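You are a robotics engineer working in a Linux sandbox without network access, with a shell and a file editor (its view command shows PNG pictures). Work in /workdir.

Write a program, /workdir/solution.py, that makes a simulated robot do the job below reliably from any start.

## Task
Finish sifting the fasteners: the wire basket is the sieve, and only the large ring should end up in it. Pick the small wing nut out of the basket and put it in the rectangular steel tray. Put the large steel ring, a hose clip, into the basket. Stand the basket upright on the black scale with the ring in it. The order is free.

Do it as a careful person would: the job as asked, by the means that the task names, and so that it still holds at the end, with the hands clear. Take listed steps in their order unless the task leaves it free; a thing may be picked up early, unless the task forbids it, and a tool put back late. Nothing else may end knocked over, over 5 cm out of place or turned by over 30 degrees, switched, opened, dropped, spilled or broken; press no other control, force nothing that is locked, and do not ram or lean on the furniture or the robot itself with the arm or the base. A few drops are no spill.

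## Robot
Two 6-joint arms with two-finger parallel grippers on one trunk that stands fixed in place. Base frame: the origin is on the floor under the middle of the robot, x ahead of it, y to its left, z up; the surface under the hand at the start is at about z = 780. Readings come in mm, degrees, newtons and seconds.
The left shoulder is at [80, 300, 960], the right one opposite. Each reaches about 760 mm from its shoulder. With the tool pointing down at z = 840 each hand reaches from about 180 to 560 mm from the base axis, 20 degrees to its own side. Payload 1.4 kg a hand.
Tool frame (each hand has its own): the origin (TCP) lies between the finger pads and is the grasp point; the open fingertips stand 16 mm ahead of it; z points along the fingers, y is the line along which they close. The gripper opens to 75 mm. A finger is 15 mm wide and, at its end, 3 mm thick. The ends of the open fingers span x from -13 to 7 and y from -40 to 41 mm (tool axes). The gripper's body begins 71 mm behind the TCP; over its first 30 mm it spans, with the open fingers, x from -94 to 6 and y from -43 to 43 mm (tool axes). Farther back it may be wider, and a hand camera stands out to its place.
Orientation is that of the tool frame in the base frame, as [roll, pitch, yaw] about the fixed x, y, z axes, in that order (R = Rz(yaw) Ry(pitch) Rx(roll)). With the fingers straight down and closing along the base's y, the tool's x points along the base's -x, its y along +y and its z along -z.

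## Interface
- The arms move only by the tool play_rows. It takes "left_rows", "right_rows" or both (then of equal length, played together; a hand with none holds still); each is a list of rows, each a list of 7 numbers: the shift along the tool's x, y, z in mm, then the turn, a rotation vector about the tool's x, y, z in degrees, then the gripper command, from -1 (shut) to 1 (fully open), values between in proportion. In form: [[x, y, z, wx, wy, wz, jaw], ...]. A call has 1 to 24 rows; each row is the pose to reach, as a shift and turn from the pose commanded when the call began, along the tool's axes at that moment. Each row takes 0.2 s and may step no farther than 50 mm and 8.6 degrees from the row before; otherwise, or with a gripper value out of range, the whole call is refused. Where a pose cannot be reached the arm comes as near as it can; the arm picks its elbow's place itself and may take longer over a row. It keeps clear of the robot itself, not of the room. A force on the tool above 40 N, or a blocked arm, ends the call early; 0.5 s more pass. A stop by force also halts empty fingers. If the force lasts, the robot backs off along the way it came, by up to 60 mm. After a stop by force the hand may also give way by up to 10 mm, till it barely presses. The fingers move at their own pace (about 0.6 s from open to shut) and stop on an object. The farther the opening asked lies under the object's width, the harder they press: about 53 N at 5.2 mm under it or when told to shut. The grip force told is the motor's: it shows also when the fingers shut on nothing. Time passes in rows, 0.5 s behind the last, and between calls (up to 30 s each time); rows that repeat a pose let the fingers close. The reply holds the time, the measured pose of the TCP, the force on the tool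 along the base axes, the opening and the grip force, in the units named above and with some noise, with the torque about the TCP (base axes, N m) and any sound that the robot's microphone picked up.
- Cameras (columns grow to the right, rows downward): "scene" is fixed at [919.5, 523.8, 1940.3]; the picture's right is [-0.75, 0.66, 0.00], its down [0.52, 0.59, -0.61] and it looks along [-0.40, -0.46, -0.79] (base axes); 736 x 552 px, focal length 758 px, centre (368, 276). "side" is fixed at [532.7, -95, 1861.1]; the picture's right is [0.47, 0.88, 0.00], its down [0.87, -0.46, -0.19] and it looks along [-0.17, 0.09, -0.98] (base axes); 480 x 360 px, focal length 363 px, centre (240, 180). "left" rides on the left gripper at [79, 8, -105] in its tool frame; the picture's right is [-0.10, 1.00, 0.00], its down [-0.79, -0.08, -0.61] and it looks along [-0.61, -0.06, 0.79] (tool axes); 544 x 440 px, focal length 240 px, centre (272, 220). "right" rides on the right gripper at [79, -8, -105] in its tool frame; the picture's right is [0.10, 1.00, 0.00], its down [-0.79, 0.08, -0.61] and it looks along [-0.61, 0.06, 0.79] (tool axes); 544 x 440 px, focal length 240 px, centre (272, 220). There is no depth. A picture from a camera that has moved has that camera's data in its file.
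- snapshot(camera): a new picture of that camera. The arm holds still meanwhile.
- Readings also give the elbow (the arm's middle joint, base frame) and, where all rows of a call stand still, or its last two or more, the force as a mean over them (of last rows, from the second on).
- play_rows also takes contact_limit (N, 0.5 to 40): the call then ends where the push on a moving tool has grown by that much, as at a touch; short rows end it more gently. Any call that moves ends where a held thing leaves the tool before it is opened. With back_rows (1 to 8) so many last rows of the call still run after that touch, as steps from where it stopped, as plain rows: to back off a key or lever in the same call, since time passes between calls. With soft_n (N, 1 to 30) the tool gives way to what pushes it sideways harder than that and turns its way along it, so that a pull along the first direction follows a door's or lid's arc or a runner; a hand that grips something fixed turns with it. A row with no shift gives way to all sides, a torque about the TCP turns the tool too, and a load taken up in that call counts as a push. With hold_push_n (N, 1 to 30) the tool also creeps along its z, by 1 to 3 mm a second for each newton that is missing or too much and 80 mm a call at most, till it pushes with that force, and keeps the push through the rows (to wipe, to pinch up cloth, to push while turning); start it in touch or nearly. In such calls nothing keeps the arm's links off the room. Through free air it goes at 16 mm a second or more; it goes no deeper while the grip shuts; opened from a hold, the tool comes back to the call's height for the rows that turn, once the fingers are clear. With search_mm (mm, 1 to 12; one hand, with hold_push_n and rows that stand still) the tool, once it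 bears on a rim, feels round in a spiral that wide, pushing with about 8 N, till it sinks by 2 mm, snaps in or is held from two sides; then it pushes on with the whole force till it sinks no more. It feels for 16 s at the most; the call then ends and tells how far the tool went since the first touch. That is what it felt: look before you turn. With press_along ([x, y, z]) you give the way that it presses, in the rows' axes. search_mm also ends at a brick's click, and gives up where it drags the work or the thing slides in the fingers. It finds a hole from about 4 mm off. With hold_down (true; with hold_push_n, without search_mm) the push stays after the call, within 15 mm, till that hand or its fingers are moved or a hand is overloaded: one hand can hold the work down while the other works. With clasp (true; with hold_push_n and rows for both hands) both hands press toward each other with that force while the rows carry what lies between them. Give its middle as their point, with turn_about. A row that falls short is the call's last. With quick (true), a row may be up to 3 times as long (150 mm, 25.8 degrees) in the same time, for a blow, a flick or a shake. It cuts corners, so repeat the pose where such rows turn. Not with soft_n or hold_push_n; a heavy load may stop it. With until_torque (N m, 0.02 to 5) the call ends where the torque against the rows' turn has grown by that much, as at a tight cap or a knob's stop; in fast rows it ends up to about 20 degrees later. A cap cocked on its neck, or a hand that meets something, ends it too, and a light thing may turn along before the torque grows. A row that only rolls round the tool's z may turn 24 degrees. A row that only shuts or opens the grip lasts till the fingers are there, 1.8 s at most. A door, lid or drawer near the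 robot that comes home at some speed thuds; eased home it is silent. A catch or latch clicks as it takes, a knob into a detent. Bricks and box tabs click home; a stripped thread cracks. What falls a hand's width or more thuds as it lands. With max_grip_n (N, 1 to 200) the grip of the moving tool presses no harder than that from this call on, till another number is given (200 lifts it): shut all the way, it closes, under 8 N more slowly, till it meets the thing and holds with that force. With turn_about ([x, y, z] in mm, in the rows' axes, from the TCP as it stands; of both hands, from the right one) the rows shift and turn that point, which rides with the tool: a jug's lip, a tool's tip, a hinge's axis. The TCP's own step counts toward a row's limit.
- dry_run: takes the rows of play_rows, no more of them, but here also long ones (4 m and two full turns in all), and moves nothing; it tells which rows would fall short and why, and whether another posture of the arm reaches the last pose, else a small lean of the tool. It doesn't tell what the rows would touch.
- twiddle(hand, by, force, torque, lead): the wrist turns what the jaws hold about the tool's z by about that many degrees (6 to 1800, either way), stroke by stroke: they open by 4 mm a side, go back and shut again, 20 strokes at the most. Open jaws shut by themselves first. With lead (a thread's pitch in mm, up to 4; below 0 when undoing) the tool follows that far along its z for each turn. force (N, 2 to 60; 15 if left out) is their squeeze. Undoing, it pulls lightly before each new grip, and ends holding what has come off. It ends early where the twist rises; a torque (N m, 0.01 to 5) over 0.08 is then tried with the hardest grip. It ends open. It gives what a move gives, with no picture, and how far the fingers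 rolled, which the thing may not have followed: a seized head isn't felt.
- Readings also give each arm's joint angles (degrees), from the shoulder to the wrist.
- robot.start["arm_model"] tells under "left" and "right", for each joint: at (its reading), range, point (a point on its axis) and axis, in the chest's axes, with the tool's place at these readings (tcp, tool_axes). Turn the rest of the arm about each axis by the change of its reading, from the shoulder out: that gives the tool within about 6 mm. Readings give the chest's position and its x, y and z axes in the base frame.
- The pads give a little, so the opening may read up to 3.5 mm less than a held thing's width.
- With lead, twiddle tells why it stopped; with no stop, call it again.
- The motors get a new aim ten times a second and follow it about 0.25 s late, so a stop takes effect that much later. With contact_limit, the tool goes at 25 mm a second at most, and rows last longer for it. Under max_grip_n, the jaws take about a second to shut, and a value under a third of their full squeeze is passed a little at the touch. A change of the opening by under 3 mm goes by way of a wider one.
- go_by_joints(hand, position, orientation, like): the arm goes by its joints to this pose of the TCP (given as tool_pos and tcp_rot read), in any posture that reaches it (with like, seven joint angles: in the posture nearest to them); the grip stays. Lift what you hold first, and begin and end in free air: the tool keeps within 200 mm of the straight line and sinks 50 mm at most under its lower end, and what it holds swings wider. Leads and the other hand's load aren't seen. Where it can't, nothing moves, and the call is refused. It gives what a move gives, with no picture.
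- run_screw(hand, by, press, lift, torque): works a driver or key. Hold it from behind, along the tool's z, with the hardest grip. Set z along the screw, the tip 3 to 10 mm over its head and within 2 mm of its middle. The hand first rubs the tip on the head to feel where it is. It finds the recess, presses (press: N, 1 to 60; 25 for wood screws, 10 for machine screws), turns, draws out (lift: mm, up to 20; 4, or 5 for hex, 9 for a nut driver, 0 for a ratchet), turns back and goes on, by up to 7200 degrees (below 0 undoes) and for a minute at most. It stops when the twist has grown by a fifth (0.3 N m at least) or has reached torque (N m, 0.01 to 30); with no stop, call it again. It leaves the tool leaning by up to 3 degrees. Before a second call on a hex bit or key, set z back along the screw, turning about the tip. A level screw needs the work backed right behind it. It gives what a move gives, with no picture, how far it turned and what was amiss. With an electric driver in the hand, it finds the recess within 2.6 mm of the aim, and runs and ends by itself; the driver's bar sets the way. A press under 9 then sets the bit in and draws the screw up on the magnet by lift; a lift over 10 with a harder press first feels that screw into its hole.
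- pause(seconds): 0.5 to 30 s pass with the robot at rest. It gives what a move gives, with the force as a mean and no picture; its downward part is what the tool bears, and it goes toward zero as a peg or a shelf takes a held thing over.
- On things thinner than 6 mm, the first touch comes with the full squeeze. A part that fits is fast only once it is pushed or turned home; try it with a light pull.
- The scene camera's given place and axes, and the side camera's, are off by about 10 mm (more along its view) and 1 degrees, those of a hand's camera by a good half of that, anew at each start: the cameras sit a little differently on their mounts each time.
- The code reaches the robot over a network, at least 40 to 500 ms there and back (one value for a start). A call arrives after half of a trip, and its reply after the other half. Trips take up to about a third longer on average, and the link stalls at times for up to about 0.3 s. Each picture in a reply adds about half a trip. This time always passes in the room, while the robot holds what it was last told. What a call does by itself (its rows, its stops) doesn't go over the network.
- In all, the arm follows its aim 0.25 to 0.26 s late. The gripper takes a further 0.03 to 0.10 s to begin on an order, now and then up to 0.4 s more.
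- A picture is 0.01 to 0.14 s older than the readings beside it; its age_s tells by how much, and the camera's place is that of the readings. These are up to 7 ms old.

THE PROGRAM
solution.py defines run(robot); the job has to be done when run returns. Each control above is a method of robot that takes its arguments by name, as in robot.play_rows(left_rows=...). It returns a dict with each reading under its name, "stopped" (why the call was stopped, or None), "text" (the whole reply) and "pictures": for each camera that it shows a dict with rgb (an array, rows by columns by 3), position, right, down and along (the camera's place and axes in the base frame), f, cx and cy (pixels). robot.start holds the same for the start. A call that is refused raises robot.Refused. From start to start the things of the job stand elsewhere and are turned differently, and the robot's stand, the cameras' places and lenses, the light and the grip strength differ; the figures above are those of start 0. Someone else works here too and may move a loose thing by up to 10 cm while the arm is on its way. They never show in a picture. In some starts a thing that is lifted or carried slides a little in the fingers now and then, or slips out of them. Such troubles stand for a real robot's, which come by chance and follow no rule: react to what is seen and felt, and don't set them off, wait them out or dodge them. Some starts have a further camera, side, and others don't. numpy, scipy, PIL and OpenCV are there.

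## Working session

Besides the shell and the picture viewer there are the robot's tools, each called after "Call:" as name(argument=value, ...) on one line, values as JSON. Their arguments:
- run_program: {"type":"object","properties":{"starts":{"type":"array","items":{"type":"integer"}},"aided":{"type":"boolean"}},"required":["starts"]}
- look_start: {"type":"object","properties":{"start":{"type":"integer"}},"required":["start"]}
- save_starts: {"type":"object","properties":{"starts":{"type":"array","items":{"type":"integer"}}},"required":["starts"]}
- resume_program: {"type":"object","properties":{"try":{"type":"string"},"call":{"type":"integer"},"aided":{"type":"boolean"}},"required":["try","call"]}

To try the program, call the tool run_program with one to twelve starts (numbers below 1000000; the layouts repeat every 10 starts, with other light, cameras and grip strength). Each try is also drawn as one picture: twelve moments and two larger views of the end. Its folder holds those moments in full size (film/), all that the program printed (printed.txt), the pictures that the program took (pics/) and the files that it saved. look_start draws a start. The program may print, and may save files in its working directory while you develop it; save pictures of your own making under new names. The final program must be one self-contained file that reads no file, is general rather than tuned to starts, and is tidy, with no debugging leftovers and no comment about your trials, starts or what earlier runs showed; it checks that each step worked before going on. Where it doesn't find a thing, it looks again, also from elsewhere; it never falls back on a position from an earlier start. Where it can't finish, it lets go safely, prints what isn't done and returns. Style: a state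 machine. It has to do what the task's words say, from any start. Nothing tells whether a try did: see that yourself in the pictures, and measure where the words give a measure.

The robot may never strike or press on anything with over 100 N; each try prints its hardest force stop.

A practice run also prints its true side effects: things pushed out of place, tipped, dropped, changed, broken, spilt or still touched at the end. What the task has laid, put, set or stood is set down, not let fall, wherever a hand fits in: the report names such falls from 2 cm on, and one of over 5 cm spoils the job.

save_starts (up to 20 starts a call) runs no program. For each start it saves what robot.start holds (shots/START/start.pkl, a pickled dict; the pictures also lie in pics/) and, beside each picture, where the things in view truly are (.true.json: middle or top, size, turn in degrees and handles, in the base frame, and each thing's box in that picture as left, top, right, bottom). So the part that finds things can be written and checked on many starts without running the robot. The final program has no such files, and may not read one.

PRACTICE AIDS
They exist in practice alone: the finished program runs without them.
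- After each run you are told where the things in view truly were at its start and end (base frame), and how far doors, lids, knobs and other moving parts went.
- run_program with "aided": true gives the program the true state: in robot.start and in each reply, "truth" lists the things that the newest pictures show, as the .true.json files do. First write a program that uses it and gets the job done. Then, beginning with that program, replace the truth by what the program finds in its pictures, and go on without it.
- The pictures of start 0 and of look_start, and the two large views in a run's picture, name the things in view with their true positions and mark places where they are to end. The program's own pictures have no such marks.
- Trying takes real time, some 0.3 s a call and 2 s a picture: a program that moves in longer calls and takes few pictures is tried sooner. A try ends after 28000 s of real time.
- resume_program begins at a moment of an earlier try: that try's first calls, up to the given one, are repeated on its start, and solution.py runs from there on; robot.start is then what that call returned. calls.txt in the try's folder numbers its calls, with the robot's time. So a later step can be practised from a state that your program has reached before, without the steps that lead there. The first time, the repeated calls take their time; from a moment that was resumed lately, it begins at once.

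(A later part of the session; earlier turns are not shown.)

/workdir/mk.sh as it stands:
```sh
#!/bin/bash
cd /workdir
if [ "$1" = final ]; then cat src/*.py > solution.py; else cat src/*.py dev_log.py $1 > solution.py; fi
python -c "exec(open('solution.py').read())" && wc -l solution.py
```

```bash
cd /workdir && cat src/80_task.py; cat dev_log.py; cat rep.py; cat probe6.py
```

```text
# ---------------------------------------------------------------- the state machine

MAX_TRIES = 7
SWEEP = [np.array([x, y, BENCH]) for x in (300, 420, 540) for y in (-380, -190, 0, 190, 380)]
HOLDERS = {"nut": ("basket", "basket", "tray"), "ring": ("basket",)}
VANTAGES = ((0, 0, 15), (-110, 0, 15), (-20, -100, 15), (-20, 100, 15))


class Sifter:
    """Each state is a method that returns the next state."""

    def __init__(self, robot):
        self.robot = robot
        self.arms = {side: Arm(robot, side) for side in SIGN}
        self.arm = self.arms["left"]
        self.world = World()
        self.jobs = [NutJob(), RingJob(), BasketJob()]
        self.rota = itertools.cycle(self.jobs)
        self.job = next(self.rota)
        self.to_survey = ["scale", "tray", "ring"]
        self.tries = Counter()
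        self.confirmed, self.abandoned, self.fallen = set(), set(), set()
        self.plan = self.taken = self.held = None

    def run(self):
        state = self.survey
        while state:
            try:
                state = state()
            except (Setback, self.robot.Refused) as setback:
                print(f"{state.__name__}: {setback}")
                self.tries[self.job] += 1
                state = self.recover if sum(self.tries.values()) < 6 * MAX_TRIES else None
        for job in self.jobs:
            print("done:" if job in self.confirmed else "NOT done:", job.aim)

    # ---- looking

    def fixed_pictures(self):
        return [self.robot.snapshot(camera=camera)["pictures"][camera]
                for camera in ("scene", "side") if camera in self.robot.start["pictures"]]

    def use(self, arm):
        """Bring this arm into play; the other keeps out of its way."""
        for other in self.arms.values():
            if other is not arm:
                other.park()
        self.arm = arm
        if not arm.calibrated:
            self.calibrate(arm)

    def calibrate(self, arm):
        """Learn the errors of an arm's readings from the basket, till two looks in a row agree."""
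        known = self.world.get("basket")
        for looks, distance in enumerate((330, 260, 300, 260, 300)):
            view = self.locate("basket", arm, distance)
            seen = self.world["basket"]
            if known is None or gap(known, seen) > 60 or angle_between(known, seen) > 12:
                known = raised(levelled(seen), BENCH - seen[2, 3])
            elif tilt_of(known) < 2.5 and abs(known[2, 3] - BENCH) < 8:
                known = raised(levelled(known), BENCH - known[2, 3])
            arm.learn(seen, known)
            self.world.move("basket", arm.pose @ arm.mount @ inv(view.pose) @ seen)
            if looks and angle_between(seen, known) < 1.2:
                break
        arm.calibrated = True

    def likely_spots(self, name):
        """Where to look for a thing: its last place, what the fixed cameras suggest, all over."""
        last = self.world.get(name, self.world.get("basket", frame(origin=SWEEP[7])))[:3, 3]
        if name in self.world:
            yield from [last] * len(VANTAGES)
        hints = self.world.guesses(self.fixed_pictures(), name) if name in SHAPES else []
        hints += [self.world[holder] for holder in HOLDERS.get(name, ()) if holder in self.world]
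        yield from (pose[:3, 3] for pose in hints * 2)
        yield from sorted(SWEEP, key=lambda spot: norm(spot - last))[:9]

    def locate(self, name, arm=None, distance=340):
        """Find a thing with a hand's camera and return the view that shows it."""
        distance = {"nut": 220, "ring": 250}.get(name, distance)
        for spot, offset in zip(self.likely_spots(name), itertools.cycle(VANTAGES)):
            if arm is None:
                across = spot[1] * SIGN[self.arm.side] < -110
                self.use(self.arms["left" if spot[1] > 0 else "right"] if across else self.arm)
            pose = viewpoint(self.arm, spot + offset, distance)
            if pose is None:
                continue
            if self.arm.lag(self.arm.as_read(pose)) > 25:
                self.arm.travel(pose)
            view = self.arm.view()
            if name in ("nut", "ring"):
                self.refresh(view, spot, name)
            if self.world.update_from(view, name, spot, 100 if name == "nut" else 130):
                return view
        self.tries[self.job] += 2
        raise Setback(f"the {name} is nowhere to be seen")

    def refresh(self, view, spot, but):
        """Update the large things that lie near a spot."""
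        for name, half, _ in SURFACES:
            if name != but and self.world.over(name, half + 80, frame(origin=spot)):
                self.world.update_from(view, name)

    def aim(self, name, plan_from, hover):
        """Hover over a planned pose, and plan anew till a look from there agrees with it."""
        arm = self.arm
        for looks in range(4):
            if looks and not self.sees(name) and name not in HOLDERS and self.tries[self.job] < 3:
                raise Setback(f"the {name} is not where it was")
            self.plan = plan_from()
            if self.plan.pose is None:
                raise Setback(f"the hand cannot get at the {name}")
            above = raised(self.plan.pose, hover)
            if looks and gap(above, arm.pose) < 18 and angle_between(above, arm.pose) < 25:
                break
            if self.held is None:
                arm.jaw = self.plan.opening
                arm.travel(above)
            else:
                arm.rise_to(above[2, 3])
                arm.glide(above)

    def sees(self, name):
        view = self.arm.view()
        if self.held is not None and self.job.thing == "basket":
            self.world.move("basket", self.arm.pose @ self.held)
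        self.refresh(view, self.world[name][:3, 3], name)
        return self.world.update_from(view, name, reach=30 if name == "nut" else 130)

    def has_moved(self, name, leeway):
        was = self.world[name]
        return self.sees(name) and norm((self.world[name] - was)[:2, 3]) > leeway

    def holding(self):
        return self.job.widths[0] < self.arm.opening < self.job.widths[1]

    # ---- states

    def survey(self):
        self.use(self.arm)
        while self.to_survey:
            self.locate(self.to_survey.pop(0))
        return self.inspect

    def next_job(self):
        if len(self.confirmed | self.abandoned) == len(self.jobs):
            return self.withdraw
        self.job = next(job for job in self.rota if job not in self.confirmed | self.abandoned)
        return self.inspect

    def inspect(self):
        """See where the job's thing and its target are, if possible in one picture."""
        job = self.job
        if not self.world.update_from(self.locate(job.thing), job.target):
            self.locate(job.target)
        spent = self.tries[job] >= MAX_TRIES
        if job.done(self.world) and (spent or job not in self.fallen):
            self.confirmed.add(job)
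        elif spent:
            self.abandoned.add(job)
        else:
            return self.approach
        return self.next_job

    def approach(self):
        job = self.job
        self.use(min(self.arms.values(),
                     key=lambda arm: job.grip(arm, self.world).cost + 5 * (arm is not self.arm)))
        self.aim(job.thing, lambda: job.grip(self.arm, self.world), job.hover)
        return self.grasp

    def grasp(self):
        job, arm = self.job, self.arm
        self.confirmed.clear()
        arm.lower(raised(self.plan.pose, 0.55 * job.hover), 6)
        if self.has_moved(job.thing, 8):
            raise Setback(f"the {job.thing} has moved")
        if arm.lower(self.plan.pose) > 6:
            raise Setback("the fingers met something on their way down")
        arm.squeeze = job.squeeze
        arm.set_jaw(0)
        if not self.holding():
            raise Setback(f"the fingers missed the {job.thing}")
        self.taken = arm.pose
        self.held = inv(self.taken) @ self.world[job.thing]
        return self.lift

    def lift(self):
        job, arm, world = self.job, self.arm, self.world
        stood = world["basket"]
        arm.rise_to(self.taken[2, 3] + job.first_lift, 4)
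        if job.thing == "basket":
            if self.sees("basket"):
                self.held = inv(arm.pose) @ world["basket"]
        elif world.over("basket", BASKET_HALF + 30, world[job.thing]):
            unseen = not self.sees("basket") and world.over("basket", BASKET_HALF, self.taken)
            change = inv(stood) @ world["basket"]
            if unseen or tilt_of(change) > 4 or change[2, 3] > 9:
                raise Setback(f"the {job.thing} is caught in the basket")
        return self.carry

    def carry(self):
        job = self.job
        self.aim(job.target, lambda: job.place(self.arm, self.world, self.taken, self.held),
                 job.carry_hover)
        if not self.holding():
            raise Setback(f"the {job.thing} has slipped")
        return self.set_down

    def set_down(self):
        job = self.job
        self.tries[job] += 1
        for height, within in ((0.55 * job.carry_hover, 6), (-4, 1)):
            left = self.arm.lower(raised(self.plan.pose, height), within)
            if self.has_moved(job.target, job.leeway) and self.tries[job] < MAX_TRIES:
                return self.carry
        if left > 22:
            raise Setback(f"the {job.thing} met something on its way down")
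        self.let_go()
        return self.inspect

    def let_go(self):
        arm = self.arm
        if self.held is not None:
            pose = arm.pose @ self.held
            if self.holding():
                self.fallen.discard(self.job)
            else:
                self.fallen.add(self.job)
                pose[2, 3] = BENCH
            self.world.move(self.job.thing, pose)
            self.held = None
        if arm.jaw == 0:
            arm.set_jaw(arm.loosened(self.job.release))
        arm.rise_to(BENCH + 105)
        arm.jaw = FULLY_OPEN

    def recover(self):
        """Put back what is still held, get clear, and start the job afresh."""
        job, arm = self.job, self.arm
        if self.held is not None and self.holding() and self.taken is not None:
            taken, self.taken = self.taken, None
            if norm((arm.pose - taken)[:2, 3]) > 20:
                above = raised(taken, max(job.first_lift, job.carry_hover))
                arm.rise_to(above[2, 3])
                arm.glide(above)
            arm.lower(raised(taken, -4))
        self.let_go()
        if self.tries[job] > MAX_TRIES:
            self.abandoned.add(job)
            return self.next_job
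        return self.survey

    def withdraw(self):
        for arm in self.arms.values():
            arm.park()


def run(robot):
    Sifter(robot).run()


# ---- development logging
import pickle as _pk, time as _time
np.set_printoptions(suppress=True, linewidth=170, precision=1)
_LOG = []; _TXT = []; _S = {}
_N = {'wire basket':'basket','drain tray':'tray','parts scale':'scale','hose clip':'ring','wing nut':'nut'}
def _say(*a): _TXT.append(f"[{_S['r'].n} {_S['r'].t:.0f}s] " + ' '.join(map(str, a)))
_print = print
def print(*a): _say('>>', *a); _print(f"[{_S['r'].n}]", ' '.join(map(str, a))[:150])
class _Spy:
    def __init__(s, robot): s.r = robot; s.start = robot.start; s.Refused = robot.Refused; s.truth = {}; s.n = 0; s.t = 0; s.keep(robot.start)
    def keep(s, reply):
        for t in reply.get('truth') or []:
            o = s.truth.get(t['name'])
            if o and t['name'] in _N and norm(np.subtract(o['centre'], t['centre'])) > 2.5 and not (_S['m'].held is not None and _N[t['name']] in (_S['m'].job.thing, 'ring' * (_S['m'].job.thing == 'basket')) and not reply['stopped']): _say('   truth', _N[t['name']], t['centre'], t['yaw'], t.get('tilt'))
            s.truth[t['name']] = t
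        s.t = reply.get('time_s', s.t)
    def __getattr__(s, name):
        def call(**k):
            reply = getattr(s.r, name)(**k); s.n += 1; s.keep(reply)
            if name == 'snapshot' and k['camera'] in SIGN:
                a = _S['m'].arms[k['camera']]; _S['drift'] = _S.get('drift', '') + f" {a.lag(camera_pose(reply['pictures'][a.side]) @ inv(nominal_mount(a.side))):.1f}"
            if reply['stopped']: _say('STOP', reply['stopped'][:300])
            for l in reply['text'].splitlines():
                if 'sound' in l or 'short' in l: _say('   text', l[:200])
            return reply
        return call
def _wrap(cls, name, after, before=None):
    old = getattr(cls, name)
    @functools.wraps(old)
    def new(self, *a, **k):
        if before: before(self, *a, **k)
        r = old(self, *a, **k)
        if after: after(self, r, *a, **k)
        return r
    setattr(cls, name, new)
def _v(self, v):
    _say(f'view#{len(_LOG)}', self.side, self.pose[:3, 3], 'open', self.opening, 'drift', _S.pop('drift', ''))
    _LOG.append(dict(n=self.robot.n, side=self.side, png=cv2.imencode('.png', v.rgb.astype(np.uint8))[1], pose=v.pose, f=v.focal, tool=self.pose, opening=self.opening, truth=dict(self.robot.truth), tag=_S.get('tag'), world=dict(_S['m'].world), seen=[], calibrated=self.calibrated))
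_wrap(Arm, 'view', _v)
def _s(self, r, view, name, spot, reach):
    _LOG[-1]['seen'].append((name, r.pose, r.score, spot, reach))
    t = {_N.get(k): v for k, v in _S['r'].truth.items()}.get(name)
    if r.pose is None: return _say('   see', name, 'nothing')
    _say('   see', name, f'{r.score:.2f}', r.pose[:3, 3], f'yaw {yaw_of(r.pose):.0f} tilt {tilt_of(r.pose):.1f}', *(['err', r.pose[:2, 3] - t['centre'][:2], 'tyaw', t['yaw']] if t else []))
_wrap(World, 'sighting', _s)
_wrap(World, 'guesses', lambda self, r, p, name: _say('guesses', name, [q[:2, 3].round() for q in r]))
_wrap(Arm, 'play', lambda self, r, *g: _S.setdefault('steps', []).append(f'{self.pose[2, 3] - BENCH:.1f}/{self.upward_force:.1f}'))
_wrap(Arm, 'glide', lambda self, r, g, *a: _say('glide err', (self.pose - g)[:3, 3], *_S.pop('steps', [])), lambda *a: _S.pop('steps', 0))
_wrap(Arm, 'lower', lambda self, r, g, *a: _say('lower left', round(r, 1), 'xy', (self.pose - g)[:2, 3], f'ang {angle_between(self.pose, g):.1f} lean {180 - tilt_of(g):.0f} yaw {yaw_of(g) % 360 - 180:.0f}', *_S.pop('steps', [])), lambda *a: _S.pop('steps', 0))
_wrap(Arm, 'set_jaw', lambda self, r, o: _say('jaw', o, '->', self.opening))
_wrap(Arm, 'learn', lambda self, r, *a: _say('learn', self.side, self.wrist_error[3:], round(self.height_error, 1)))
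for _n in ('survey next_job inspect approach grasp lift carry set_down recover withdraw').split():
    _wrap(Sifter, _n, None, lambda self, _n=_n: (_S.update(tag=_n + ':' + str(self.job and self.job.thing)), _say('==', _S['tag'], *([f'cost {self.plan.cost:.0f}'] if _n in ('grasp', 'set_down') else []))))
MAX_TRIES = 4
def run(robot):
    _S['r'] = robot = _Spy(robot); t0 = _time.process_time()
    try: _S['m'] = Sifter(robot); _S['m'].run()
    finally:
        _print(f'calls {robot.n} views {len(_LOG)} t {robot.t:.0f} cpu {_time.process_time() - t0:.0f}')
        _pk.dump(_LOG, open('views.pkl', 'wb')); open('log.txt', 'w').write('\n'.join(_TXT) + '\n')
import sys,glob,re
for d in sorted(glob.glob(f'runs/{sys.argv[1]}_start*'),key=lambda d:int(d.split('start')[1])):
    L=open(d+'/log.txt').read().splitlines()
    print(d[5:],L[-1].split(']')[0]+']',' | '.join(re.sub(r'\s+',' ',l)[:110] for l in L if ('>>' in l and '>> done' not in l) or 'STOP' in l or 'text' in l))


def _cycles(m):
    rng = np.random.default_rng()
    st = m.survey
    while st != m.next_job:
        try: st = st()
        except Setback: st = m.recover
    out = []; m.job = m.jobs[1]; home = m.world['ring'][:3, 3].copy(); fails = 0
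    for v in range(14):
        m.tries.clear()
        try:
            m.inspect(); m.approach(); m.grasp(); m.lift(); arm = m.arm
            arm.rise_to(BENCH + 90); f = rng.uniform(.3, .8)
            p = home + f * (m.world['basket'][:3, 3] - home)
            d = p - (arm.pose @ m.held)[:3, 3]; d[2] = 0
            arm.glide(shifted(arm.pose, d))
            arm.jaw = 22; w = unit(m.world['basket'][:3, 3] - home) * rng.uniform(0, 12)
            try: arm.play([shifted(arm.command, w * k) for k in (1, 2, 3)])
            except Setback: pass
            m.robot.pause(seconds=1); m.fixed_pictures(); t = m.robot.truth['hose clip']
            out.append(f"({norm((t['centre'] - p)[:2]):.0f}mm z{t['centre'][2] - BENCH:.0f} t{t.get('tilt')})")
            arm.opening = 30; m.recover(); fails = 0
        except Setback as e:
            _say('>>', e); out.append(str(e)[-22:]); m.recover(); fails += 1
            if 'nowhere' in str(e) or fails > 3:
                t = m.robot.truth['hose clip']; _S['tag'] = 'odd'
                if t['centre'][2] > 770:
                    m.use(m.arms['left' if t['centre'][1] > 0 else 'right'])
                    for off in ((0, 0), (-90, 0), (0, 90), (90, 0), (0, -90)):
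                        m.arm.travel(viewpoint(m.arm, np.add(t['centre'], (*off, 0)), 230)); m.arm.view()
                break
    _print(' '.join(out))
Sifter.run = _cycles
```

```bash
cd /workdir && cp -r src bak/src_020 && ./mk.sh && python rep.py 020 | cut -c1-900; grep -n "fell short" -B14 runs/020_start31/log.txt | cut -c1-230 | head -70
```

```text
1410 solution.py
020_start31 [522 774s] [154 211s] >> the hand cannot get at the ring | [257 401s] text left hand out of reach, approached as far as the arm can: row 3 (row 3: joint 6 at its end (1  | [258 402s] text left hand out of reach, approached as far as the arm can: row 1 (row 1: joint 6 at its end (1  | [258 402s] >> the left arm stopped: it fell short | [292 453s] text left hand out of reach, approached as far as the arm can: row 4 (row 4: joint 6 at its end (1  | [293 454s] text left hand out of reach, approached as far as the arm can: row 1 (row 1: joint 6 at its end (1  | [294 455s] text left hand out of reach, approached as far as the arm can: row 1 (row 1: joint 6 at its end (1  | [301 462s] >> the left arm stopped: it fell short | [522 774s] >> the ring is nowhere to be seen
020_start32 [196 297s] [185 283s] >> the ring is nowhere to be seen
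020_start37 [423 579s] [423 579s] >> the ring is nowhere to be seen
020_start38 [268 438s] [140 228s] STOP stopped in row 3 (right hand): the held thing left the tool; the commanded pose is now the mea | [140 228s] >> the right arm stopped: stopped in row 3 (right hand): the held thing left the tool; the commande | [258 424s] >> the ring is nowhere to be seen
229-[246 384s]    see scale 0.58 [472.2 202.2 780. ] yaw -93 tilt 0.0 err [  2.2 -17.8] tyaw -90.0
230-[246 384s]    see ring 0.73 [449.  101.5 780. ] yaw 145 tilt 0.0 err [  2.  -13.5] tyaw -132.0
231-[249 388s]    truth ring [449.0, 114.0, 786.0] -119.0 0
232-[250 390s] lower left -0.1 xy [-1.5  0.6] ang 0.8 lean 5 yaw 85 52.6/1.9 35.3/2.0 22.4/3.1 17.0/0.8
233-[251 390s]    truth ring [444.0, 119.0, 787.0] -138.0 3
234-[251 393s] jaw 0 -> 2.9
235-[251 393s] == lift:ring
236-[253 395s]    truth scale [470.0, 222.0, 794.0] -91.0 4
237-[254 396s]    truth scale [470.0, 223.0, 798.0] -91.0 8
238-[254 397s] glide err [-2.3  2.2 -0.1] 18.0/-2.5 30.1/-4.3 38.7/-4.5
239-[255 397s]    truth scale [468.0, 224.0, 789.0] -92.0 0
240-[255 398s] glide err [ 3.9 -2.1  8.7] 98.7/-2.2
241-[257 401s]    text left hand out of reach, approached as far as the arm can: row 3 (row 3: joint 6 at its end (1 is at the shoulder); short by 18.0 mm and 1.0 degrees)
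242-[258 402s]    text left hand out of reach, approached as far as the arm can: row 1 (row 1: joint 6 at its end (1 is at the shoulder); short by 34.0 mm and 0.0 degrees)
243:[258 402s] >> the left arm stopped: it fell short
--
263-[281 437s]    see basket 0.52 [445.9 -13.6 773. ] yaw 87 tilt 1.4 err [ -5.1 -13.6] tyaw -91.0
264-[281 437s]    see scale 0.56 [470.6 206.  780. ] yaw -95 tilt 0.0 err [  2.6 -18. ] tyaw -92.0
265-[281 437s]    see ring 0.58 [444.9  97.8 780. ] yaw 130 tilt 0.0 err [  0.9 -19.2] tyaw -133.0
266-[284 441s] lower left -0.3 xy [-0.  -0.2] ang 1.5 lean 5 yaw 80 39.5/1.5 24.6/2.1 16.7/-0.1
267-[285 445s] jaw 0 -> 2.6
268-[285 445s] == lift:ring
269-[288 448s] glide err [-0.5 -0.5  0.3] 17.8/-1.2 32.6/-2.1 37.3/-3.1
270-[290 450s] glide err [1.9 0.2 0.6] 69.0/-1.6 90.6/-2.7
271-[292 453s]    text left hand out of reach, approached as far as the arm can: row 4 (row 4: joint 6 at its end (1 is at the shoulder); short by 19.0 mm and 1.0 degrees)
272-[293 454s]    text left hand out of reach, approached as far as the arm can: row 1 (row 1: joint 6 at its end (1 is at the shoulder); short by 8.0 mm and 0.0 degrees)
273-[294 455s]    text left hand out of reach, approached as far as the arm can: row 1 (row 1: joint 6 at its end (1 is at the shoulder); short by 7.0 mm and 0.0 degrees)
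274-[294 455s] glide err [ 8.3 15.   3. ] 92.9/0.3 92.2/-1.9 92.3/-1.2 93.5/-0.6
275-[298 458s] == recover:ring
276-[300 461s] glide err [ 0.6  1.  -0.5] 84.4/0.6 80.5/-1.0
277:[301 462s] >> the left arm stopped: it fell short
```

Call:
run_program(starts=[0,11,21,23,24,25,26,27,28,29], aided=true)

```text
start 0: the program ran to its end; ended at 211 s after 144 calls; force stops 0; side effects: none; picture: runs/021_start0/film.png
truly, at the start (base frame, mm): wing nut middle [450.0, -50.0, 798.0], turned -90.0 degrees; drain tray middle [501.0, -278.0, 791.0], turned 10.0 degrees; hose clip middle [322.0, -34.0, 786.0], turned -12.0 degrees; wire basket middle [450.0, -50.0, 811.0], turned -90.0 degrees; parts scale pan top [488.0, 170.0, 798.0], turned -90.0 degrees; parts scale tare button middle [384.0, 115.0, 799.0], slid to -0.0 (shut 0.0, open 2.0); parts scale middle [470.0, 170.0, 789.0], turned -90.0 degrees
truly, at the end (base frame, mm): wing nut middle [498.0, -281.0, 794.0], turned -103.0 degrees; drain tray middle [501.0, -278.0, 791.0], turned 10.0 degrees; hose clip middle [494.0, 170.0, 812.0], turned -7.0 degrees; wire basket middle [491.0, 170.0, 829.0], turned -89.0 degrees; parts scale pan top [488.0, 170.0, 798.0], turned -90.0 degrees; parts scale tare button middle [384.0, 115.0, 799.0], slid to -0.0 (shut 0.0, open 2.0); parts scale middle [470.0, 170.0, 789.0], turned -90.0 degrees; vice jaw middle [270.0, -790.0, 850.0], slid to 0.0 (shut 0.0, open 80.0); vice screw bar middle [195.0, -790.0, 826.0], turned to 0.0 degrees (shut 0.0, open 200.0)
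truly, parts that move: parts scale tare button slides from 0 (shut) to 2 (open) mm: -0 at the start, -0 to -0 on the way, -0 at the end; vice jaw slides from 0 (shut) to 80 (open) mm: 0 at the start, 0 to 0 on the way, 0 at the end; vice screw bar turns from 0 (shut) to 200 (open) degrees: 0 at the start, 0 to 0 on the way, 0 at the end
[144] done: the wing nut in the tray
[144] done: the ring in the basket
[144] done: the basket upright on the scale
calls 144 views 33 t 211 cpu 26

start 11: the program ran to its end; ended at 353 s after 239 calls; force stops 0; side effects: none; picture: runs/021_start11/film.png
truly, at the start (base frame, mm): wing nut middle [450.0, 0.0, 798.0], turned -90.0 degrees; drain tray middle [372.0, -209.0, 791.0], turned -174.0 degrees; hose clip middle [326.0, -25.0, 786.0], turned 17.0 degrees; wire basket middle [450.0, 0.0, 811.0], turned -90.0 degrees; parts scale pan top [488.0, 220.0, 798.0], turned -90.0 degrees; parts scale middle [470.0, 220.0, 789.0], turned -90.0 degrees; parts scale tare button middle [384.0, 165.0, 799.0], slid to -0.0 (shut 0.0, open 2.0); rusty flat bar middle [818.0, -240.0, 785.0], turned -152.0 degrees; rag middle [658.0, -652.0, 783.0], its own corners [[547.0, -552.0, 783.0], [556.0, -756.0, 783.0], [761.0, -748.0, 783.0], [753.0, -544.0, 784.0]], 100% lying open
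truly, at the end (base frame, mm): wing nut middle [374.0, -211.0, 794.0], turned -103.0 degrees; drain tray middle [372.0, -209.0, 791.0], turned -175.0 degrees; hose clip middle [493.0, 224.0, 812.0], turned 29.0 degrees; wire basket middle [487.0, 223.0, 829.0], turned -90.0 degrees; parts scale pan top [488.0, 220.0, 798.0], turned -90.0 degrees; parts scale tare button middle [384.0, 165.0, 799.0], slid to -0.0 (shut 0.0, open 2.0); parts scale middle [470.0, 220.0, 789.0], turned -90.0 degrees; vice jaw middle [270.0, -740.0, 850.0], slid to 0.0 (shut 0.0, open 80.0); vice screw bar middle [195.0, -740.0, 826.0], turned to 0.0 degrees (shut 0.0, open 200.0)
truly, parts that move: parts scale tare button slides from 0 (shut) to 2 (open) mm: -0 at the start, -0 to -0 on the way, -0 at the end; vice jaw slides from 0 (shut) to 80 (open) mm: 0 at the start, 0 to 0 on the way, 0 at the end; vice screw bar turns from 0 (shut) to 200 (open) degrees: 0 at the start, 0 to 0 on the way, 0 at the end
[239] done: the wing nut in the tray
[239] done: the ring in the basket
[239] NOT done: the basket upright on the scale
calls 239 views 55 t 353 cpu 42

start 21: the program ran to its end; ended at 237 s after 148 calls; force stops 0; side effects: none; picture: runs/021_start21/film.png
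truly, at the start (base frame, mm): wing nut middle [450.0, 0.0, 798.0], turned -90.0 degrees; drain tray middle [372.0, -209.0, 791.0], turned -174.0 degrees; hose clip middle [326.0, -25.0, 786.0], turned 17.0 degrees; wire basket middle [450.0, 0.0, 811.0], turned -90.0 degrees; parts scale pan top [488.0, 220.0, 798.0], turned -90.0 degrees; parts scale tare button middle [384.0, 165.0, 799.0], slid to -0.0 (shut 0.0, open 2.0); parts scale middle [470.0, 220.0, 789.0], turned -90.0 degrees
truly, at the end (base frame, mm): wing nut middle [374.0, -210.0, 794.0], turned -88.0 degrees; drain tray middle [372.0, -209.0, 791.0], turned -174.0 degrees; hose clip middle [493.0, 223.0, 812.0], turned 30.0 degrees; wire basket middle [488.0, 225.0, 829.0], turned -90.0 degrees; parts scale pan top [488.0, 220.0, 798.0], turned -90.0 degrees; parts scale tare button middle [384.0, 165.0, 799.0], slid to -0.0 (shut 0.0, open 2.0); parts scale middle [470.0, 220.0, 789.0], turned -90.0 degrees; vice jaw middle [270.0, -740.0, 850.0], slid to 0.0 (shut 0.0, open 80.0); vice screw bar middle [195.0, -740.0, 826.0], turned to 0.0 degrees (shut 0.0, open 200.0)
truly, parts that move: parts scale tare button slides from 0 (shut) to 2 (open) mm: -0 at the start, -0 to -0 on the way, -0 at the end; vice jaw slides from 0 (shut) to 80 (open) mm: 0 at the start, 0 to 0 on the way, 0 at the end; vice screw bar turns from 0 (shut) to 200 (open) degrees: 0 at the start, 0 to 0 on the way, 0 at the end
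[148] done: the wing nut in the tray
[148] done: the ring in the basket
[148] done: the basket upright on the scale
calls 148 views 34 t 237 cpu 26

start 23: the program ran to its end; ended at 243 s after 158 calls; force stops 0; side effects: none; picture: runs/021_start23/film.png
truly, at the start (base frame, mm): wing nut middle [500.0, 50.0, 798.0], turned -90.0 degrees; drain tray middle [464.0, -224.0, 791.0], turned -166.0 degrees; hose clip middle [375.0, -16.0, 786.0], turned -85.0 degrees; wire basket middle [500.0, 50.0, 811.0], turned -90.0 degrees; parts scale pan top [538.0, 270.0, 798.0], turned -90.0 degrees; parts scale tare button middle [434.0, 215.0, 799.0], slid to -0.0 (shut 0.0, open 2.0); parts scale middle [520.0, 270.0, 789.0], turned -90.0 degrees; vice jaw middle [320.0, -690.0, 850.0], slid to 0.0 (shut 0.0, open 80.0); vice screw bar middle [245.0, -690.0, 826.0], turned to 0.0 degrees (shut 0.0, open 200.0); rag middle [708.0, -602.0, 783.0], its own corners [[597.0, -502.0, 783.0], [606.0, -706.0, 783.0], [811.0, -698.0, 783.0], [803.0, -494.0, 784.0]], 100% lying open
truly, at the end (base frame, mm): wing nut middle [465.0, -226.0, 794.0], turned -91.0 degrees; drain tray middle [464.0, -224.0, 791.0], turned -167.0 degrees; hose clip middle [539.0, 270.0, 812.0], turned -19.0 degrees; wire basket middle [539.0, 269.0, 829.0], turned -90.0 degrees; parts scale pan top [538.0, 270.0, 798.0], turned -90.0 degrees; parts scale tare button middle [434.0, 215.0, 799.0], slid to -0.0 (shut 0.0, open 2.0); vice jaw middle [320.0, -690.0, 850.0], slid to 0.0 (shut 0.0, open 80.0); vice screw bar middle [245.0, -690.0, 826.0], turned to 0.0 degrees (shut 0.0, open 200.0); parts scale middle [520.0, 270.0, 789.0], turned -90.0 degrees
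truly, parts that move: parts scale tare button slides from 0 (shut) to 2 (open) mm: -0 at the start, -0 to -0 on the way, -0 at the end; vice jaw slides from 0 (shut) to 80 (open) mm: 0 at the start, 0 to 0 on the way, 0 at the end; vice screw bar turns from 0 (shut) to 200 (open) degrees: 0 at the start, 0 to 0 on the way, 0 at the end
[73] grasp: the ring has moved
[158] done: the wing nut in the tray
[158] done: the ring in the basket
[158] done: the basket upright on the scale
calls 158 views 36 t 243 cpu 28

start 24: the program ran to its end; ended at 246 s after 142 calls; force stops 0; side effects: none; picture: runs/021_start24/film.png
truly, at the start (base frame, mm): wing nut middle [450.0, -50.0, 798.0], turned -90.0 degrees; drain tray middle [493.0, -321.0, 791.0], turned 62.0 degrees; hose clip middle [294.0, 144.0, 786.0], turned -154.0 degrees; wire basket middle [450.0, -50.0, 811.0], turned -90.0 degrees; parts scale pan top [488.0, 170.0, 798.0], turned -90.0 degrees; parts scale tare button middle [384.0, 115.0, 799.0], slid to -0.0 (shut 0.0, open 2.0); parts scale middle [470.0, 170.0, 789.0], turned -90.0 degrees
truly, at the end (base frame, mm): wing nut middle [494.0, -322.0, 794.0], turned -90.0 degrees; drain tray middle [493.0, -321.0, 791.0], turned 62.0 degrees; hose clip middle [499.0, 167.0, 812.0], turned 136.0 degrees; wire basket middle [491.0, 167.0, 829.0], turned -90.0 degrees; parts scale pan top [488.0, 170.0, 798.0], turned -90.0 degrees; parts scale tare button middle [384.0, 115.0, 799.0], slid to -0.0 (shut 0.0, open 2.0); parts scale middle [470.0, 170.0, 789.0], turned -90.0 degrees; vice jaw middle [269.0, -790.0, 850.0], slid to 0.0 (shut 0.0, open 80.0); vice screw bar middle [195.0, -790.0, 826.0], turned to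 0.0 degrees (shut 0.0, open 200.0)
truly, parts that move: parts scale tare button slides from 0 (shut) to 2 (open) mm: -0 at the start, -0 to -0 on the way, -0 at the end; vice jaw slides from 0 (shut) to 80 (open) mm: 0 at the start, 0 to 0 on the way, 0 at the end; vice screw bar turns from 0 (shut) to 200 (open) degrees: 0 at the start, 0 to 0 on the way, 0 at the end; top spares chest drawer slides from 0 (shut) to 315 (open) mm: 0 at the start, 0 to 0 on the way, 0 at the end
[142] done: the wing nut in the tray
[142] done: the ring in the basket
[142] done: the basket upright on the scale
calls 142 views 33 t 246 cpu 31

start 25: the program ran to its end; ended at 197 s after 141 calls; force stops 0; side effects: none; picture: runs/021_start25/film.png
truly, at the start (base frame, mm): wing nut middle [400.0, 0.0, 798.0], turned -90.0 degrees; drain tray middle [438.0, -259.0, 791.0], turned -97.0 degrees; hose clip middle [252.0, 161.0, 786.0], turned -22.0 degrees; wire basket middle [400.0, 0.0, 811.0], turned -90.0 degrees; parts scale pan top [438.0, 220.0, 798.0], turned -90.0 degrees; parts scale tare button middle [334.0, 165.0, 799.0], slid to -0.0 (shut 0.0, open 2.0); parts scale middle [420.0, 220.0, 789.0], turned -90.0 degrees; rusty flat bar middle [768.0, -240.0, 785.0], turned -152.0 degrees; pale bristled brush middle [793.0, -274.0, 841.0], turned 54.0 degrees; dark bristled brush middle [815.0, -401.0, 786.0], turned 163.0 degrees; rag middle [608.0, -652.0, 783.0], its own corners [[497.0, -552.0, 783.0], [506.0, -756.0, 783.0], [711.0, -748.0, 783.0], [703.0, -544.0, 784.0]], 100% lying open
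truly, at the end (base frame, mm): wing nut middle [439.0, -262.0, 794.0], turned -92.0 degrees; drain tray middle [438.0, -259.0, 791.0], turned -97.0 degrees; hose clip middle [444.0, 222.0, 812.0], turned 65.0 degrees; wire basket middle [438.0, 220.0, 829.0], turned -90.0 degrees; parts scale pan top [438.0, 220.0, 798.0], turned -90.0 degrees; parts scale tare button middle [334.0, 165.0, 799.0], slid to -0.0 (shut 0.0, open 2.0); parts scale middle [420.0, 220.0, 789.0], turned -90.0 degrees; vice jaw middle [220.0, -740.0, 850.0], slid to 0.0 (shut 0.0, open 80.0); vice screw bar middle [145.0, -740.0, 826.0], turned to 0.0 degrees (shut 0.0, open 200.0); sooty piston middle [645.0, 450.0, 819.0], turned -50.0 degrees
truly, parts that move: parts scale tare button slides from 0 (shut) to 2 (open) mm: -0 at the start, -0 to -0 on the way, -0 at the end; vice jaw slides from 0 (shut) to 80 (open) mm: 0 at the start, 0 to 0 on the way, 0 at the end; vice screw bar turns from 0 (shut) to 200 (open) degrees: 0 at the start, 0 to 0 on the way, 0 at the end
[141] done: the wing nut in the tray
[141] done: the ring in the basket
[141] done: the basket upright on the scale
calls 141 views 33 t 197 cpu 25

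start 26: the program ran to its end; ended at 187 s after 145 calls; force stops 0; side effects: none; picture: runs/021_start26/film.png
truly, at the start (base frame, mm): wing nut middle [450.0, 0.0, 798.0], turned -90.0 degrees; drain tray middle [396.0, -302.0, 791.0], turned -95.0 degrees; hose clip middle [358.0, -64.0, 786.0], turned 84.0 degrees; wire basket middle [450.0, 0.0, 811.0], turned -90.0 degrees; parts scale pan top [488.0, 220.0, 798.0], turned -90.0 degrees; parts scale tare button middle [384.0, 165.0, 799.0], slid to -0.0 (shut 0.0, open 2.0); parts scale middle [470.0, 220.0, 789.0], turned -90.0 degrees
truly, at the end (base frame, mm): wing nut middle [396.0, -306.0, 794.0], turned -90.0 degrees; drain tray middle [396.0, -302.0, 791.0], turned -95.0 degrees; hose clip middle [495.0, 225.0, 812.0], turned 79.0 degrees; wire basket middle [490.0, 224.0, 829.0], turned -89.0 degrees; parts scale pan top [488.0, 220.0, 798.0], turned -90.0 degrees; parts scale tare button middle [384.0, 165.0, 799.0], slid to -0.0 (shut 0.0, open 2.0); parts scale middle [470.0, 220.0, 789.0], turned -90.0 degrees; vice jaw middle [270.0, -740.0, 850.0], slid to 0.0 (shut 0.0, open 80.0); vice screw bar middle [195.0, -740.0, 826.0], turned to 0.0 degrees (shut 0.0, open 200.0)
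truly, parts that move: parts scale tare button slides from 0 (shut) to 2 (open) mm: -0 at the start, -0 to -0 on the way, -0 at the end; vice jaw slides from 0 (shut) to 80 (open) mm: 0 at the start, 0 to 0 on the way, 0 at the end; vice screw bar turns from 0 (shut) to 200 (open) degrees: 0 at the start, 0 to 0 on the way, 0 at the end
[145] done: the wing nut in the tray
[145] done: the ring in the basket
[145] done: the basket upright on the scale
calls 145 views 33 t 187 cpu 26

start 27: the program ran to its end; ended at 185 s after 147 calls; force stops 0; side effects: none; picture: runs/021_start27/film.png
truly, at the start (base frame, mm): wing nut middle [450.0, -50.0, 798.0], turned -90.0 degrees; drain tray middle [520.0, -326.0, 791.0], turned 42.0 degrees; hose clip middle [299.0, 51.0, 786.0], turned 37.0 degrees; wire basket middle [450.0, -50.0, 811.0], turned -90.0 degrees; parts scale pan top [488.0, 170.0, 798.0], turned -90.0 degrees; parts scale tare button middle [384.0, 115.0, 799.0], slid to -0.0 (shut 0.0, open 2.0); parts scale middle [470.0, 170.0, 789.0], turned -90.0 degrees
truly, at the end (base frame, mm): wing nut middle [517.0, -329.0, 794.0], turned -106.0 degrees; drain tray middle [520.0, -326.0, 791.0], turned 42.0 degrees; hose clip middle [500.0, 165.0, 812.0], turned 89.0 degrees; wire basket middle [492.0, 167.0, 829.0], turned -91.0 degrees; parts scale pan top [488.0, 170.0, 798.0], turned -90.0 degrees; parts scale tare button middle [384.0, 115.0, 799.0], slid to -0.0 (shut 0.0, open 2.0); parts scale middle [470.0, 170.0, 789.0], turned -90.0 degrees; vice jaw middle [270.0, -790.0, 850.0], slid to 0.0 (shut 0.0, open 80.0); vice screw bar middle [195.0, -790.0, 826.0], turned to 0.0 degrees (shut 0.0, open 200.0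)
truly, parts that move: parts scale tare button slides from 0 (shut) to 2 (open) mm: -0 at the start, -0 to -0 on the way, -0 at the end; vice jaw slides from 0 (shut) to 80 (open) mm: 0 at the start, 0 to 0 on the way, 0 at the end; vice screw bar turns from 0 (shut) to 200 (open) degrees: 0 at the start, 0 to 0 on the way, 0 at the end
[147] done: the wing nut in the tray
[147] done: the ring in the basket
[147] done: the basket upright on the scale
calls 147 views 33 t 184 cpu 26

start 28: the program ran to its end; ended at 192 s after 144 calls; force stops 0; side effects: none; picture: runs/021_start28/film.png
truly, at the start (base frame, mm): wing nut middle [500.0, -50.0, 798.0], turned -90.0 degrees; drain tray middle [442.0, -304.0, 791.0], turned -1.0 degrees; hose clip middle [391.0, -117.0, 786.0], turned 132.0 degrees; wire basket middle [500.0, -50.0, 811.0], turned -90.0 degrees; parts scale pan top [538.0, 170.0, 798.0], turned -90.0 degrees; parts scale tare button middle [434.0, 115.0, 799.0], slid to -0.0 (shut 0.0, open 2.0); parts scale middle [520.0, 170.0, 789.0], turned -90.0 degrees
truly, at the end (base frame, mm): wing nut middle [438.0, -308.0, 794.0], turned -86.0 degrees; drain tray middle [442.0, -304.0, 791.0], turned -1.0 degrees; hose clip middle [549.0, 172.0, 812.0], turned 123.0 degrees; wire basket middle [541.0, 171.0, 829.0], turned -90.0 degrees; parts scale pan top [538.0, 170.0, 798.0], turned -90.0 degrees; parts scale tare button middle [434.0, 115.0, 799.0], slid to -0.0 (shut 0.0, open 2.0); parts scale middle [520.0, 170.0, 789.0], turned -90.0 degrees; vice jaw middle [319.0, -790.0, 850.0], slid to 0.0 (shut 0.0, open 80.0); vice screw bar middle [245.0, -790.0, 826.0], turned to 0.0 degrees (shut 0.0, open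 200.0)
truly, parts that move: parts scale tare button slides from 0 (shut) to 2 (open) mm: -0 at the start, -0 to -0 on the way, -0 at the end; vice jaw slides from 0 (shut) to 80 (open) mm: 0 at the start, 0 to 0 on the way, 0 at the end; vice screw bar turns from 0 (shut) to 200 (open) degrees: 0 at the start, 0 to 0 on the way, 0 at the end
[144] done: the wing nut in the tray
[144] done: the ring in the basket
[144] done: the basket upright on the scale
calls 144 views 33 t 192 cpu 26

start 29: the program ran to its end; ended at 226 s after 167 calls; force stops 0; side effects: none; picture: runs/021_start29/film.png
truly, at the start (base frame, mm): wing nut middle [500.0, -50.0, 798.0], turned -90.0 degrees; drain tray middle [454.0, -299.0, 791.0], turned 89.0 degrees; hose clip middle [381.0, -92.0, 786.0], turned -75.0 degrees; wire basket middle [500.0, -50.0, 811.0], turned -90.0 degrees; parts scale pan top [538.0, 170.0, 798.0], turned -90.0 degrees; parts scale middle [520.0, 170.0, 789.0], turned -90.0 degrees; parts scale tare button middle [434.0, 115.0, 799.0], slid to -0.0 (shut 0.0, open 2.0); sooty piston middle [745.0, 400.0, 819.0], turned -50.0 degrees; top spares chest drawer middle [488.0, 420.0, 537.0], slid to 0.0 (shut 0.0, open 315.0); gudgeon pin middle [740.0, 460.0, 805.0], turned -90.0 degrees
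truly, at the end (base frame, mm): wing nut middle [456.0, -306.0, 794.0], turned -90.0 degrees; drain tray middle [454.0, -299.0, 791.0], turned 89.0 degrees; hose clip middle [539.0, 166.0, 812.0], turned -88.0 degrees; wire basket middle [540.0, 168.0, 829.0], turned -90.0 degrees; parts scale pan top [538.0, 170.0, 798.0], turned -90.0 degrees; parts scale tare button middle [434.0, 115.0, 799.0], slid to -0.0 (shut 0.0, open 2.0); parts scale middle [520.0, 170.0, 789.0], turned -90.0 degrees
truly, parts that move: parts scale tare button slides from 0 (shut) to 2 (open) mm: -0 at the start, -0 to -0 on the way, -0 at the end; top spares chest drawer slides from 0 (shut) to 315 (open) mm: 0 at the start, 0 to 0 on the way, 0 at the end; vice jaw slides from 0 (shut) to 80 (open) mm: 0 at the start, 0 to 0 on the way, 0 at the end
[167] done: the wing nut in the tray
[167] done: the ring in the basket
[167] done: the basket upright on the scale
calls 167 views 38 t 226 cpu 28
```

```bash
cd /workdir && grep -n "learn\|== \|see basket\|see scale" runs/021_start11/log.txt | cut -c1-170 | awk 'NR<22 || NR>70' | head -120
```

```text
1:[0 0s] == survey:nut
4:[5 8s]    see basket 0.80 [469.3 -31.9 802.1] yaw 88 tilt 7.5 err [ 19.3 -31.9] tyaw -90.0
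5:[5 8s] learn left [7.4 0.8 0. ] -8.0
7:[8 11s]    see basket 0.82 [455.1 -19.6 785.4] yaw 88 tilt 0.9 err [  5.1 -19.6] tyaw -90.0
8:[8 11s] learn left [8.3 0.7 0.2] -13.0
11:[12 17s]    see scale 0.53 [464.6 218.8 780. ] yaw -92 tilt 0.0 err [-5.4 -1.2] tyaw -90.0
14:[17 25s]    see basket 0.75 [445.6  10.5 781. ] yaw 88 tilt 2.9 err [-4.4 10.5] tyaw -90.0
15:[17 25s] learn right [-0.3  2.7 -1.1] 0.3
17:[19 29s]    see basket 0.80 [452.7   0.6 779.1] yaw 88 tilt 0.2 err [2.7 0.6] tyaw -90.0
18:[19 29s] learn right [-0.1  2.8 -1.3] 1.5
23:[25 37s]    see basket 0.79 [450.3  -0.  778.7] yaw 88 tilt 0.4 err [ 0.3 -0. ] tyaw -90.0
25:[25 37s] == inspect:nut
27:[27 39s]    see basket 0.79 [452.3   0.2 780. ] yaw 88 tilt 0.1 err [2.3 0.2] tyaw -90.0
32:[29 46s] == approach:nut
34:[32 54s]    see basket 0.84 [447.1   1.1 780.6] yaw 89 tilt 0.5 err [-2.9  1.1] tyaw -90.0
36:[32 54s] == grasp:nut cost 4
39:[35 58s]    see basket 0.88 [447.2   1.6 780.7] yaw 88 tilt 0.5 err [-2.8  1.6] tyaw -90.0
43:[41 68s] == lift:nut
46:[44 71s]    see basket 0.83 [447.2   1.2 780.9] yaw 88 tilt 0.5 err [-2.8  1.2] tyaw -90.0
47:[44 71s] == carry:nut
52:[51 80s] == set_down:nut cost 1
161:[158 235s] == carry:basket
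164:[160 237s]    see basket 0.67 [492.3 215.4 828.2] yaw 88 tilt 2.0 err [ 0.3 -9.6] tyaw -90.0
165:[160 237s]    see scale 0.51 [473.1 213.9 780. ] yaw -92 tilt 0.0 err [ 3.1 -6.1] tyaw -90.0
166:[160 237s] == set_down:basket cost 0
169:[162 240s]    see basket 0.68 [488.9 214.5 814.2] yaw 88 tilt 1.8 err [ 0.9 -9.5] tyaw -90.0
170:[162 240s]    see scale 0.52 [472. 215. 780.] yaw -92 tilt 0.0 err [ 2. -5.] tyaw -90.0
173:[167 244s]    see basket 0.68 [488.9 214.8 793.2] yaw 88 tilt 1.9 err [ 0.9 -9.2] tyaw -90.0
174:[167 244s]    see scale 0.50 [472.9 215.2 780. ] yaw -91 tilt 0.0 err [ 2.9 -4.8] tyaw -90.0
179:[169 249s] == inspect:basket
181:[172 254s]    see basket 0.79 [484.9 221.2 788.3] yaw 88 tilt 1.3 err [-2.1 -2.8] tyaw -90.0
182:[172 254s]    see scale 0.53 [463.6 218.1 780. ] yaw -92 tilt 0.0 err [-6.4 -1.9] tyaw -90.0
183:[172 254s] == approach:basket
185:[175 260s]    see scale 0.56 [473.3 217.6 780. ] yaw -92 tilt 0.0 err [ 3.3 -2.4] tyaw -90.0
186:[175 260s]    see basket 0.79 [487.9 217.7 788.9] yaw 88 tilt 0.8 err [ 0.9 -6.3] tyaw -90.0
187:[175 260s] == grasp:basket cost 8
190:[178 264s]    see scale 0.46 [473.6 214.5 780. ] yaw -92 tilt 0.0 err [ 3.6 -5.5] tyaw -90.0
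191:[178 264s]    see basket 0.77 [487.9 215.4 789.3] yaw 88 tilt 0.8 err [ 0.9 -8.6] tyaw -90.0
194:[182 270s] == lift:basket
197:[186 275s]    see scale 0.50 [472.7 214.  780. ] yaw -92 tilt 0.0 err [ 2.7 -6. ] tyaw -90.0
198:[186 275s]    see basket 0.59 [487.6 214.3 832.9] yaw 88 tilt 3.5 err [ 0.6 -8.7] tyaw -90.0
199:[186 275s] == carry:basket
202:[188 278s]    see basket 0.60 [490.4 213.4 822.5] yaw 88 tilt 2.3 err [ 1.4 -9.6] tyaw -90.0
203:[188 278s]    see scale 0.53 [472.3 214.3 780. ] yaw -92 tilt 0.0 err [ 2.3 -5.7] tyaw -90.0
204:[188 278s] == set_down:basket cost 0
207:[190 280s]    see basket 0.61 [490.3 213.5 815.1] yaw 87 tilt 2.2 err [ 1.3 -9.5] tyaw -90.0
208:[190 280s]    see scale 0.53 [472.2 215.6 780. ] yaw -92 tilt 0.0 err [ 2.2 -4.4] tyaw -90.0
211:[194 285s]    see basket 0.61 [486.1 214.1 792.8] yaw 88 tilt 2.2 err [ 1.1 -8.9] tyaw -90.0
212:[194 285s]    see scale 0.52 [472.3 218.5 780. ] yaw -91 tilt 0.0 err [ 2.3 -1.5] tyaw -90.0
216:[197 290s] == inspect:basket
218:[200 295s]    see basket 0.77 [482.3 219.7 788.2] yaw 88 tilt 1.3 err [-1.7 -3.3] tyaw -90.0
219:[200 295s]    see scale 0.52 [463.3 216.5 780. ] yaw -92 tilt 0.0 err [-6.7 -3.5] tyaw -90.0
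220:[200 295s] == approach:basket
222:[203 301s]    see scale 0.53 [472.1 217.1 780. ] yaw -92 tilt 0.0 err [ 2.1 -2.9] tyaw -90.0
223:[203 301s]    see basket 0.80 [485.5 216.5 789.3] yaw 88 tilt 0.8 err [ 1.5 -6.5] tyaw -90.0
224:[203 301s] == grasp:basket cost 8
227:[207 305s]    see scale 0.55 [470.8 216.9 780. ] yaw -92 tilt 0.0 err [ 0.8 -3.1] tyaw -90.0
228:[207 305s]    see basket 0.76 [485.6 214.9 789.5] yaw 88 tilt 0.7 err [ 1.6 -8.1] tyaw -90.0
231:[211 311s] == lift:basket
234:[215 316s]    see scale 0.51 [471.5 215.9 780. ] yaw -92 tilt 0.0 err [ 1.5 -4.1] tyaw -90.0
235:[215 316s]    see basket 0.66 [482.9 214.  832.8] yaw 88 tilt 3.5 err [-0.1 -9. ] tyaw -90.0
236:[215 316s] == carry:basket
239:[218 319s]    see basket 0.67 [483.9 215.8 817.9] yaw 89 tilt 2.5 err [ 0.9 -7.2] tyaw -90.0
240:[218 319s]    see scale 0.53 [473.1 215.5 780. ] yaw -92 tilt 0.0 err [ 3.1 -4.5] tyaw -90.0
241:[218 319s] == set_down:basket cost 0
244:[220 321s]    see basket 0.67 [490.  215.8 810.9] yaw 88 tilt 1.8 err [ 1.  -7.2] tyaw -90.0
245:[220 321s]    see scale 0.48 [472.9 216.8 780. ] yaw -92 tilt 0.0 err [ 2.9 -3.2] tyaw -90.0
248:[224 325s]    see basket 0.68 [490.  215.3 792.6] yaw 88 tilt 1.8 err [ 1.  -7.7] tyaw -90.0
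249:[224 325s]    see scale 0.52 [476.1 214.8 780. ] yaw -92 tilt 0.0 err [ 6.1 -5.2] tyaw -90.0
253:[227 330s] == inspect:basket
255:[230 335s]    see basket 0.78 [485.6 220.2 788.4] yaw 88 tilt 1.2 err [-1.4 -2.8] tyaw -90.0
256:[230 335s]    see scale 0.56 [463.5 217.3 780. ] yaw -91 tilt 0.0 err [-6.5 -2.7] tyaw -90.0
257:[230 335s] == next_job:basket
258:[230 335s] == inspect:nut
263:[233 341s] == next_job:nut
264:[233 341s] == inspect:ring
266:[238 348s]    see basket 0.80 [487.7 222.1 791.2] yaw 88 tilt 1.1 err [ 0.7 -0.9] tyaw -90.0
267:[238 348s]    see scale nothing
269:[238 348s]    see basket 0.80 [487.7 222.1 791.2] yaw 88 tilt 1.1 err [ 0.7 -0.9] tyaw -90.0
270:[238 348s] == next_job:ring
271:[238 348s] == withdraw:ring
```

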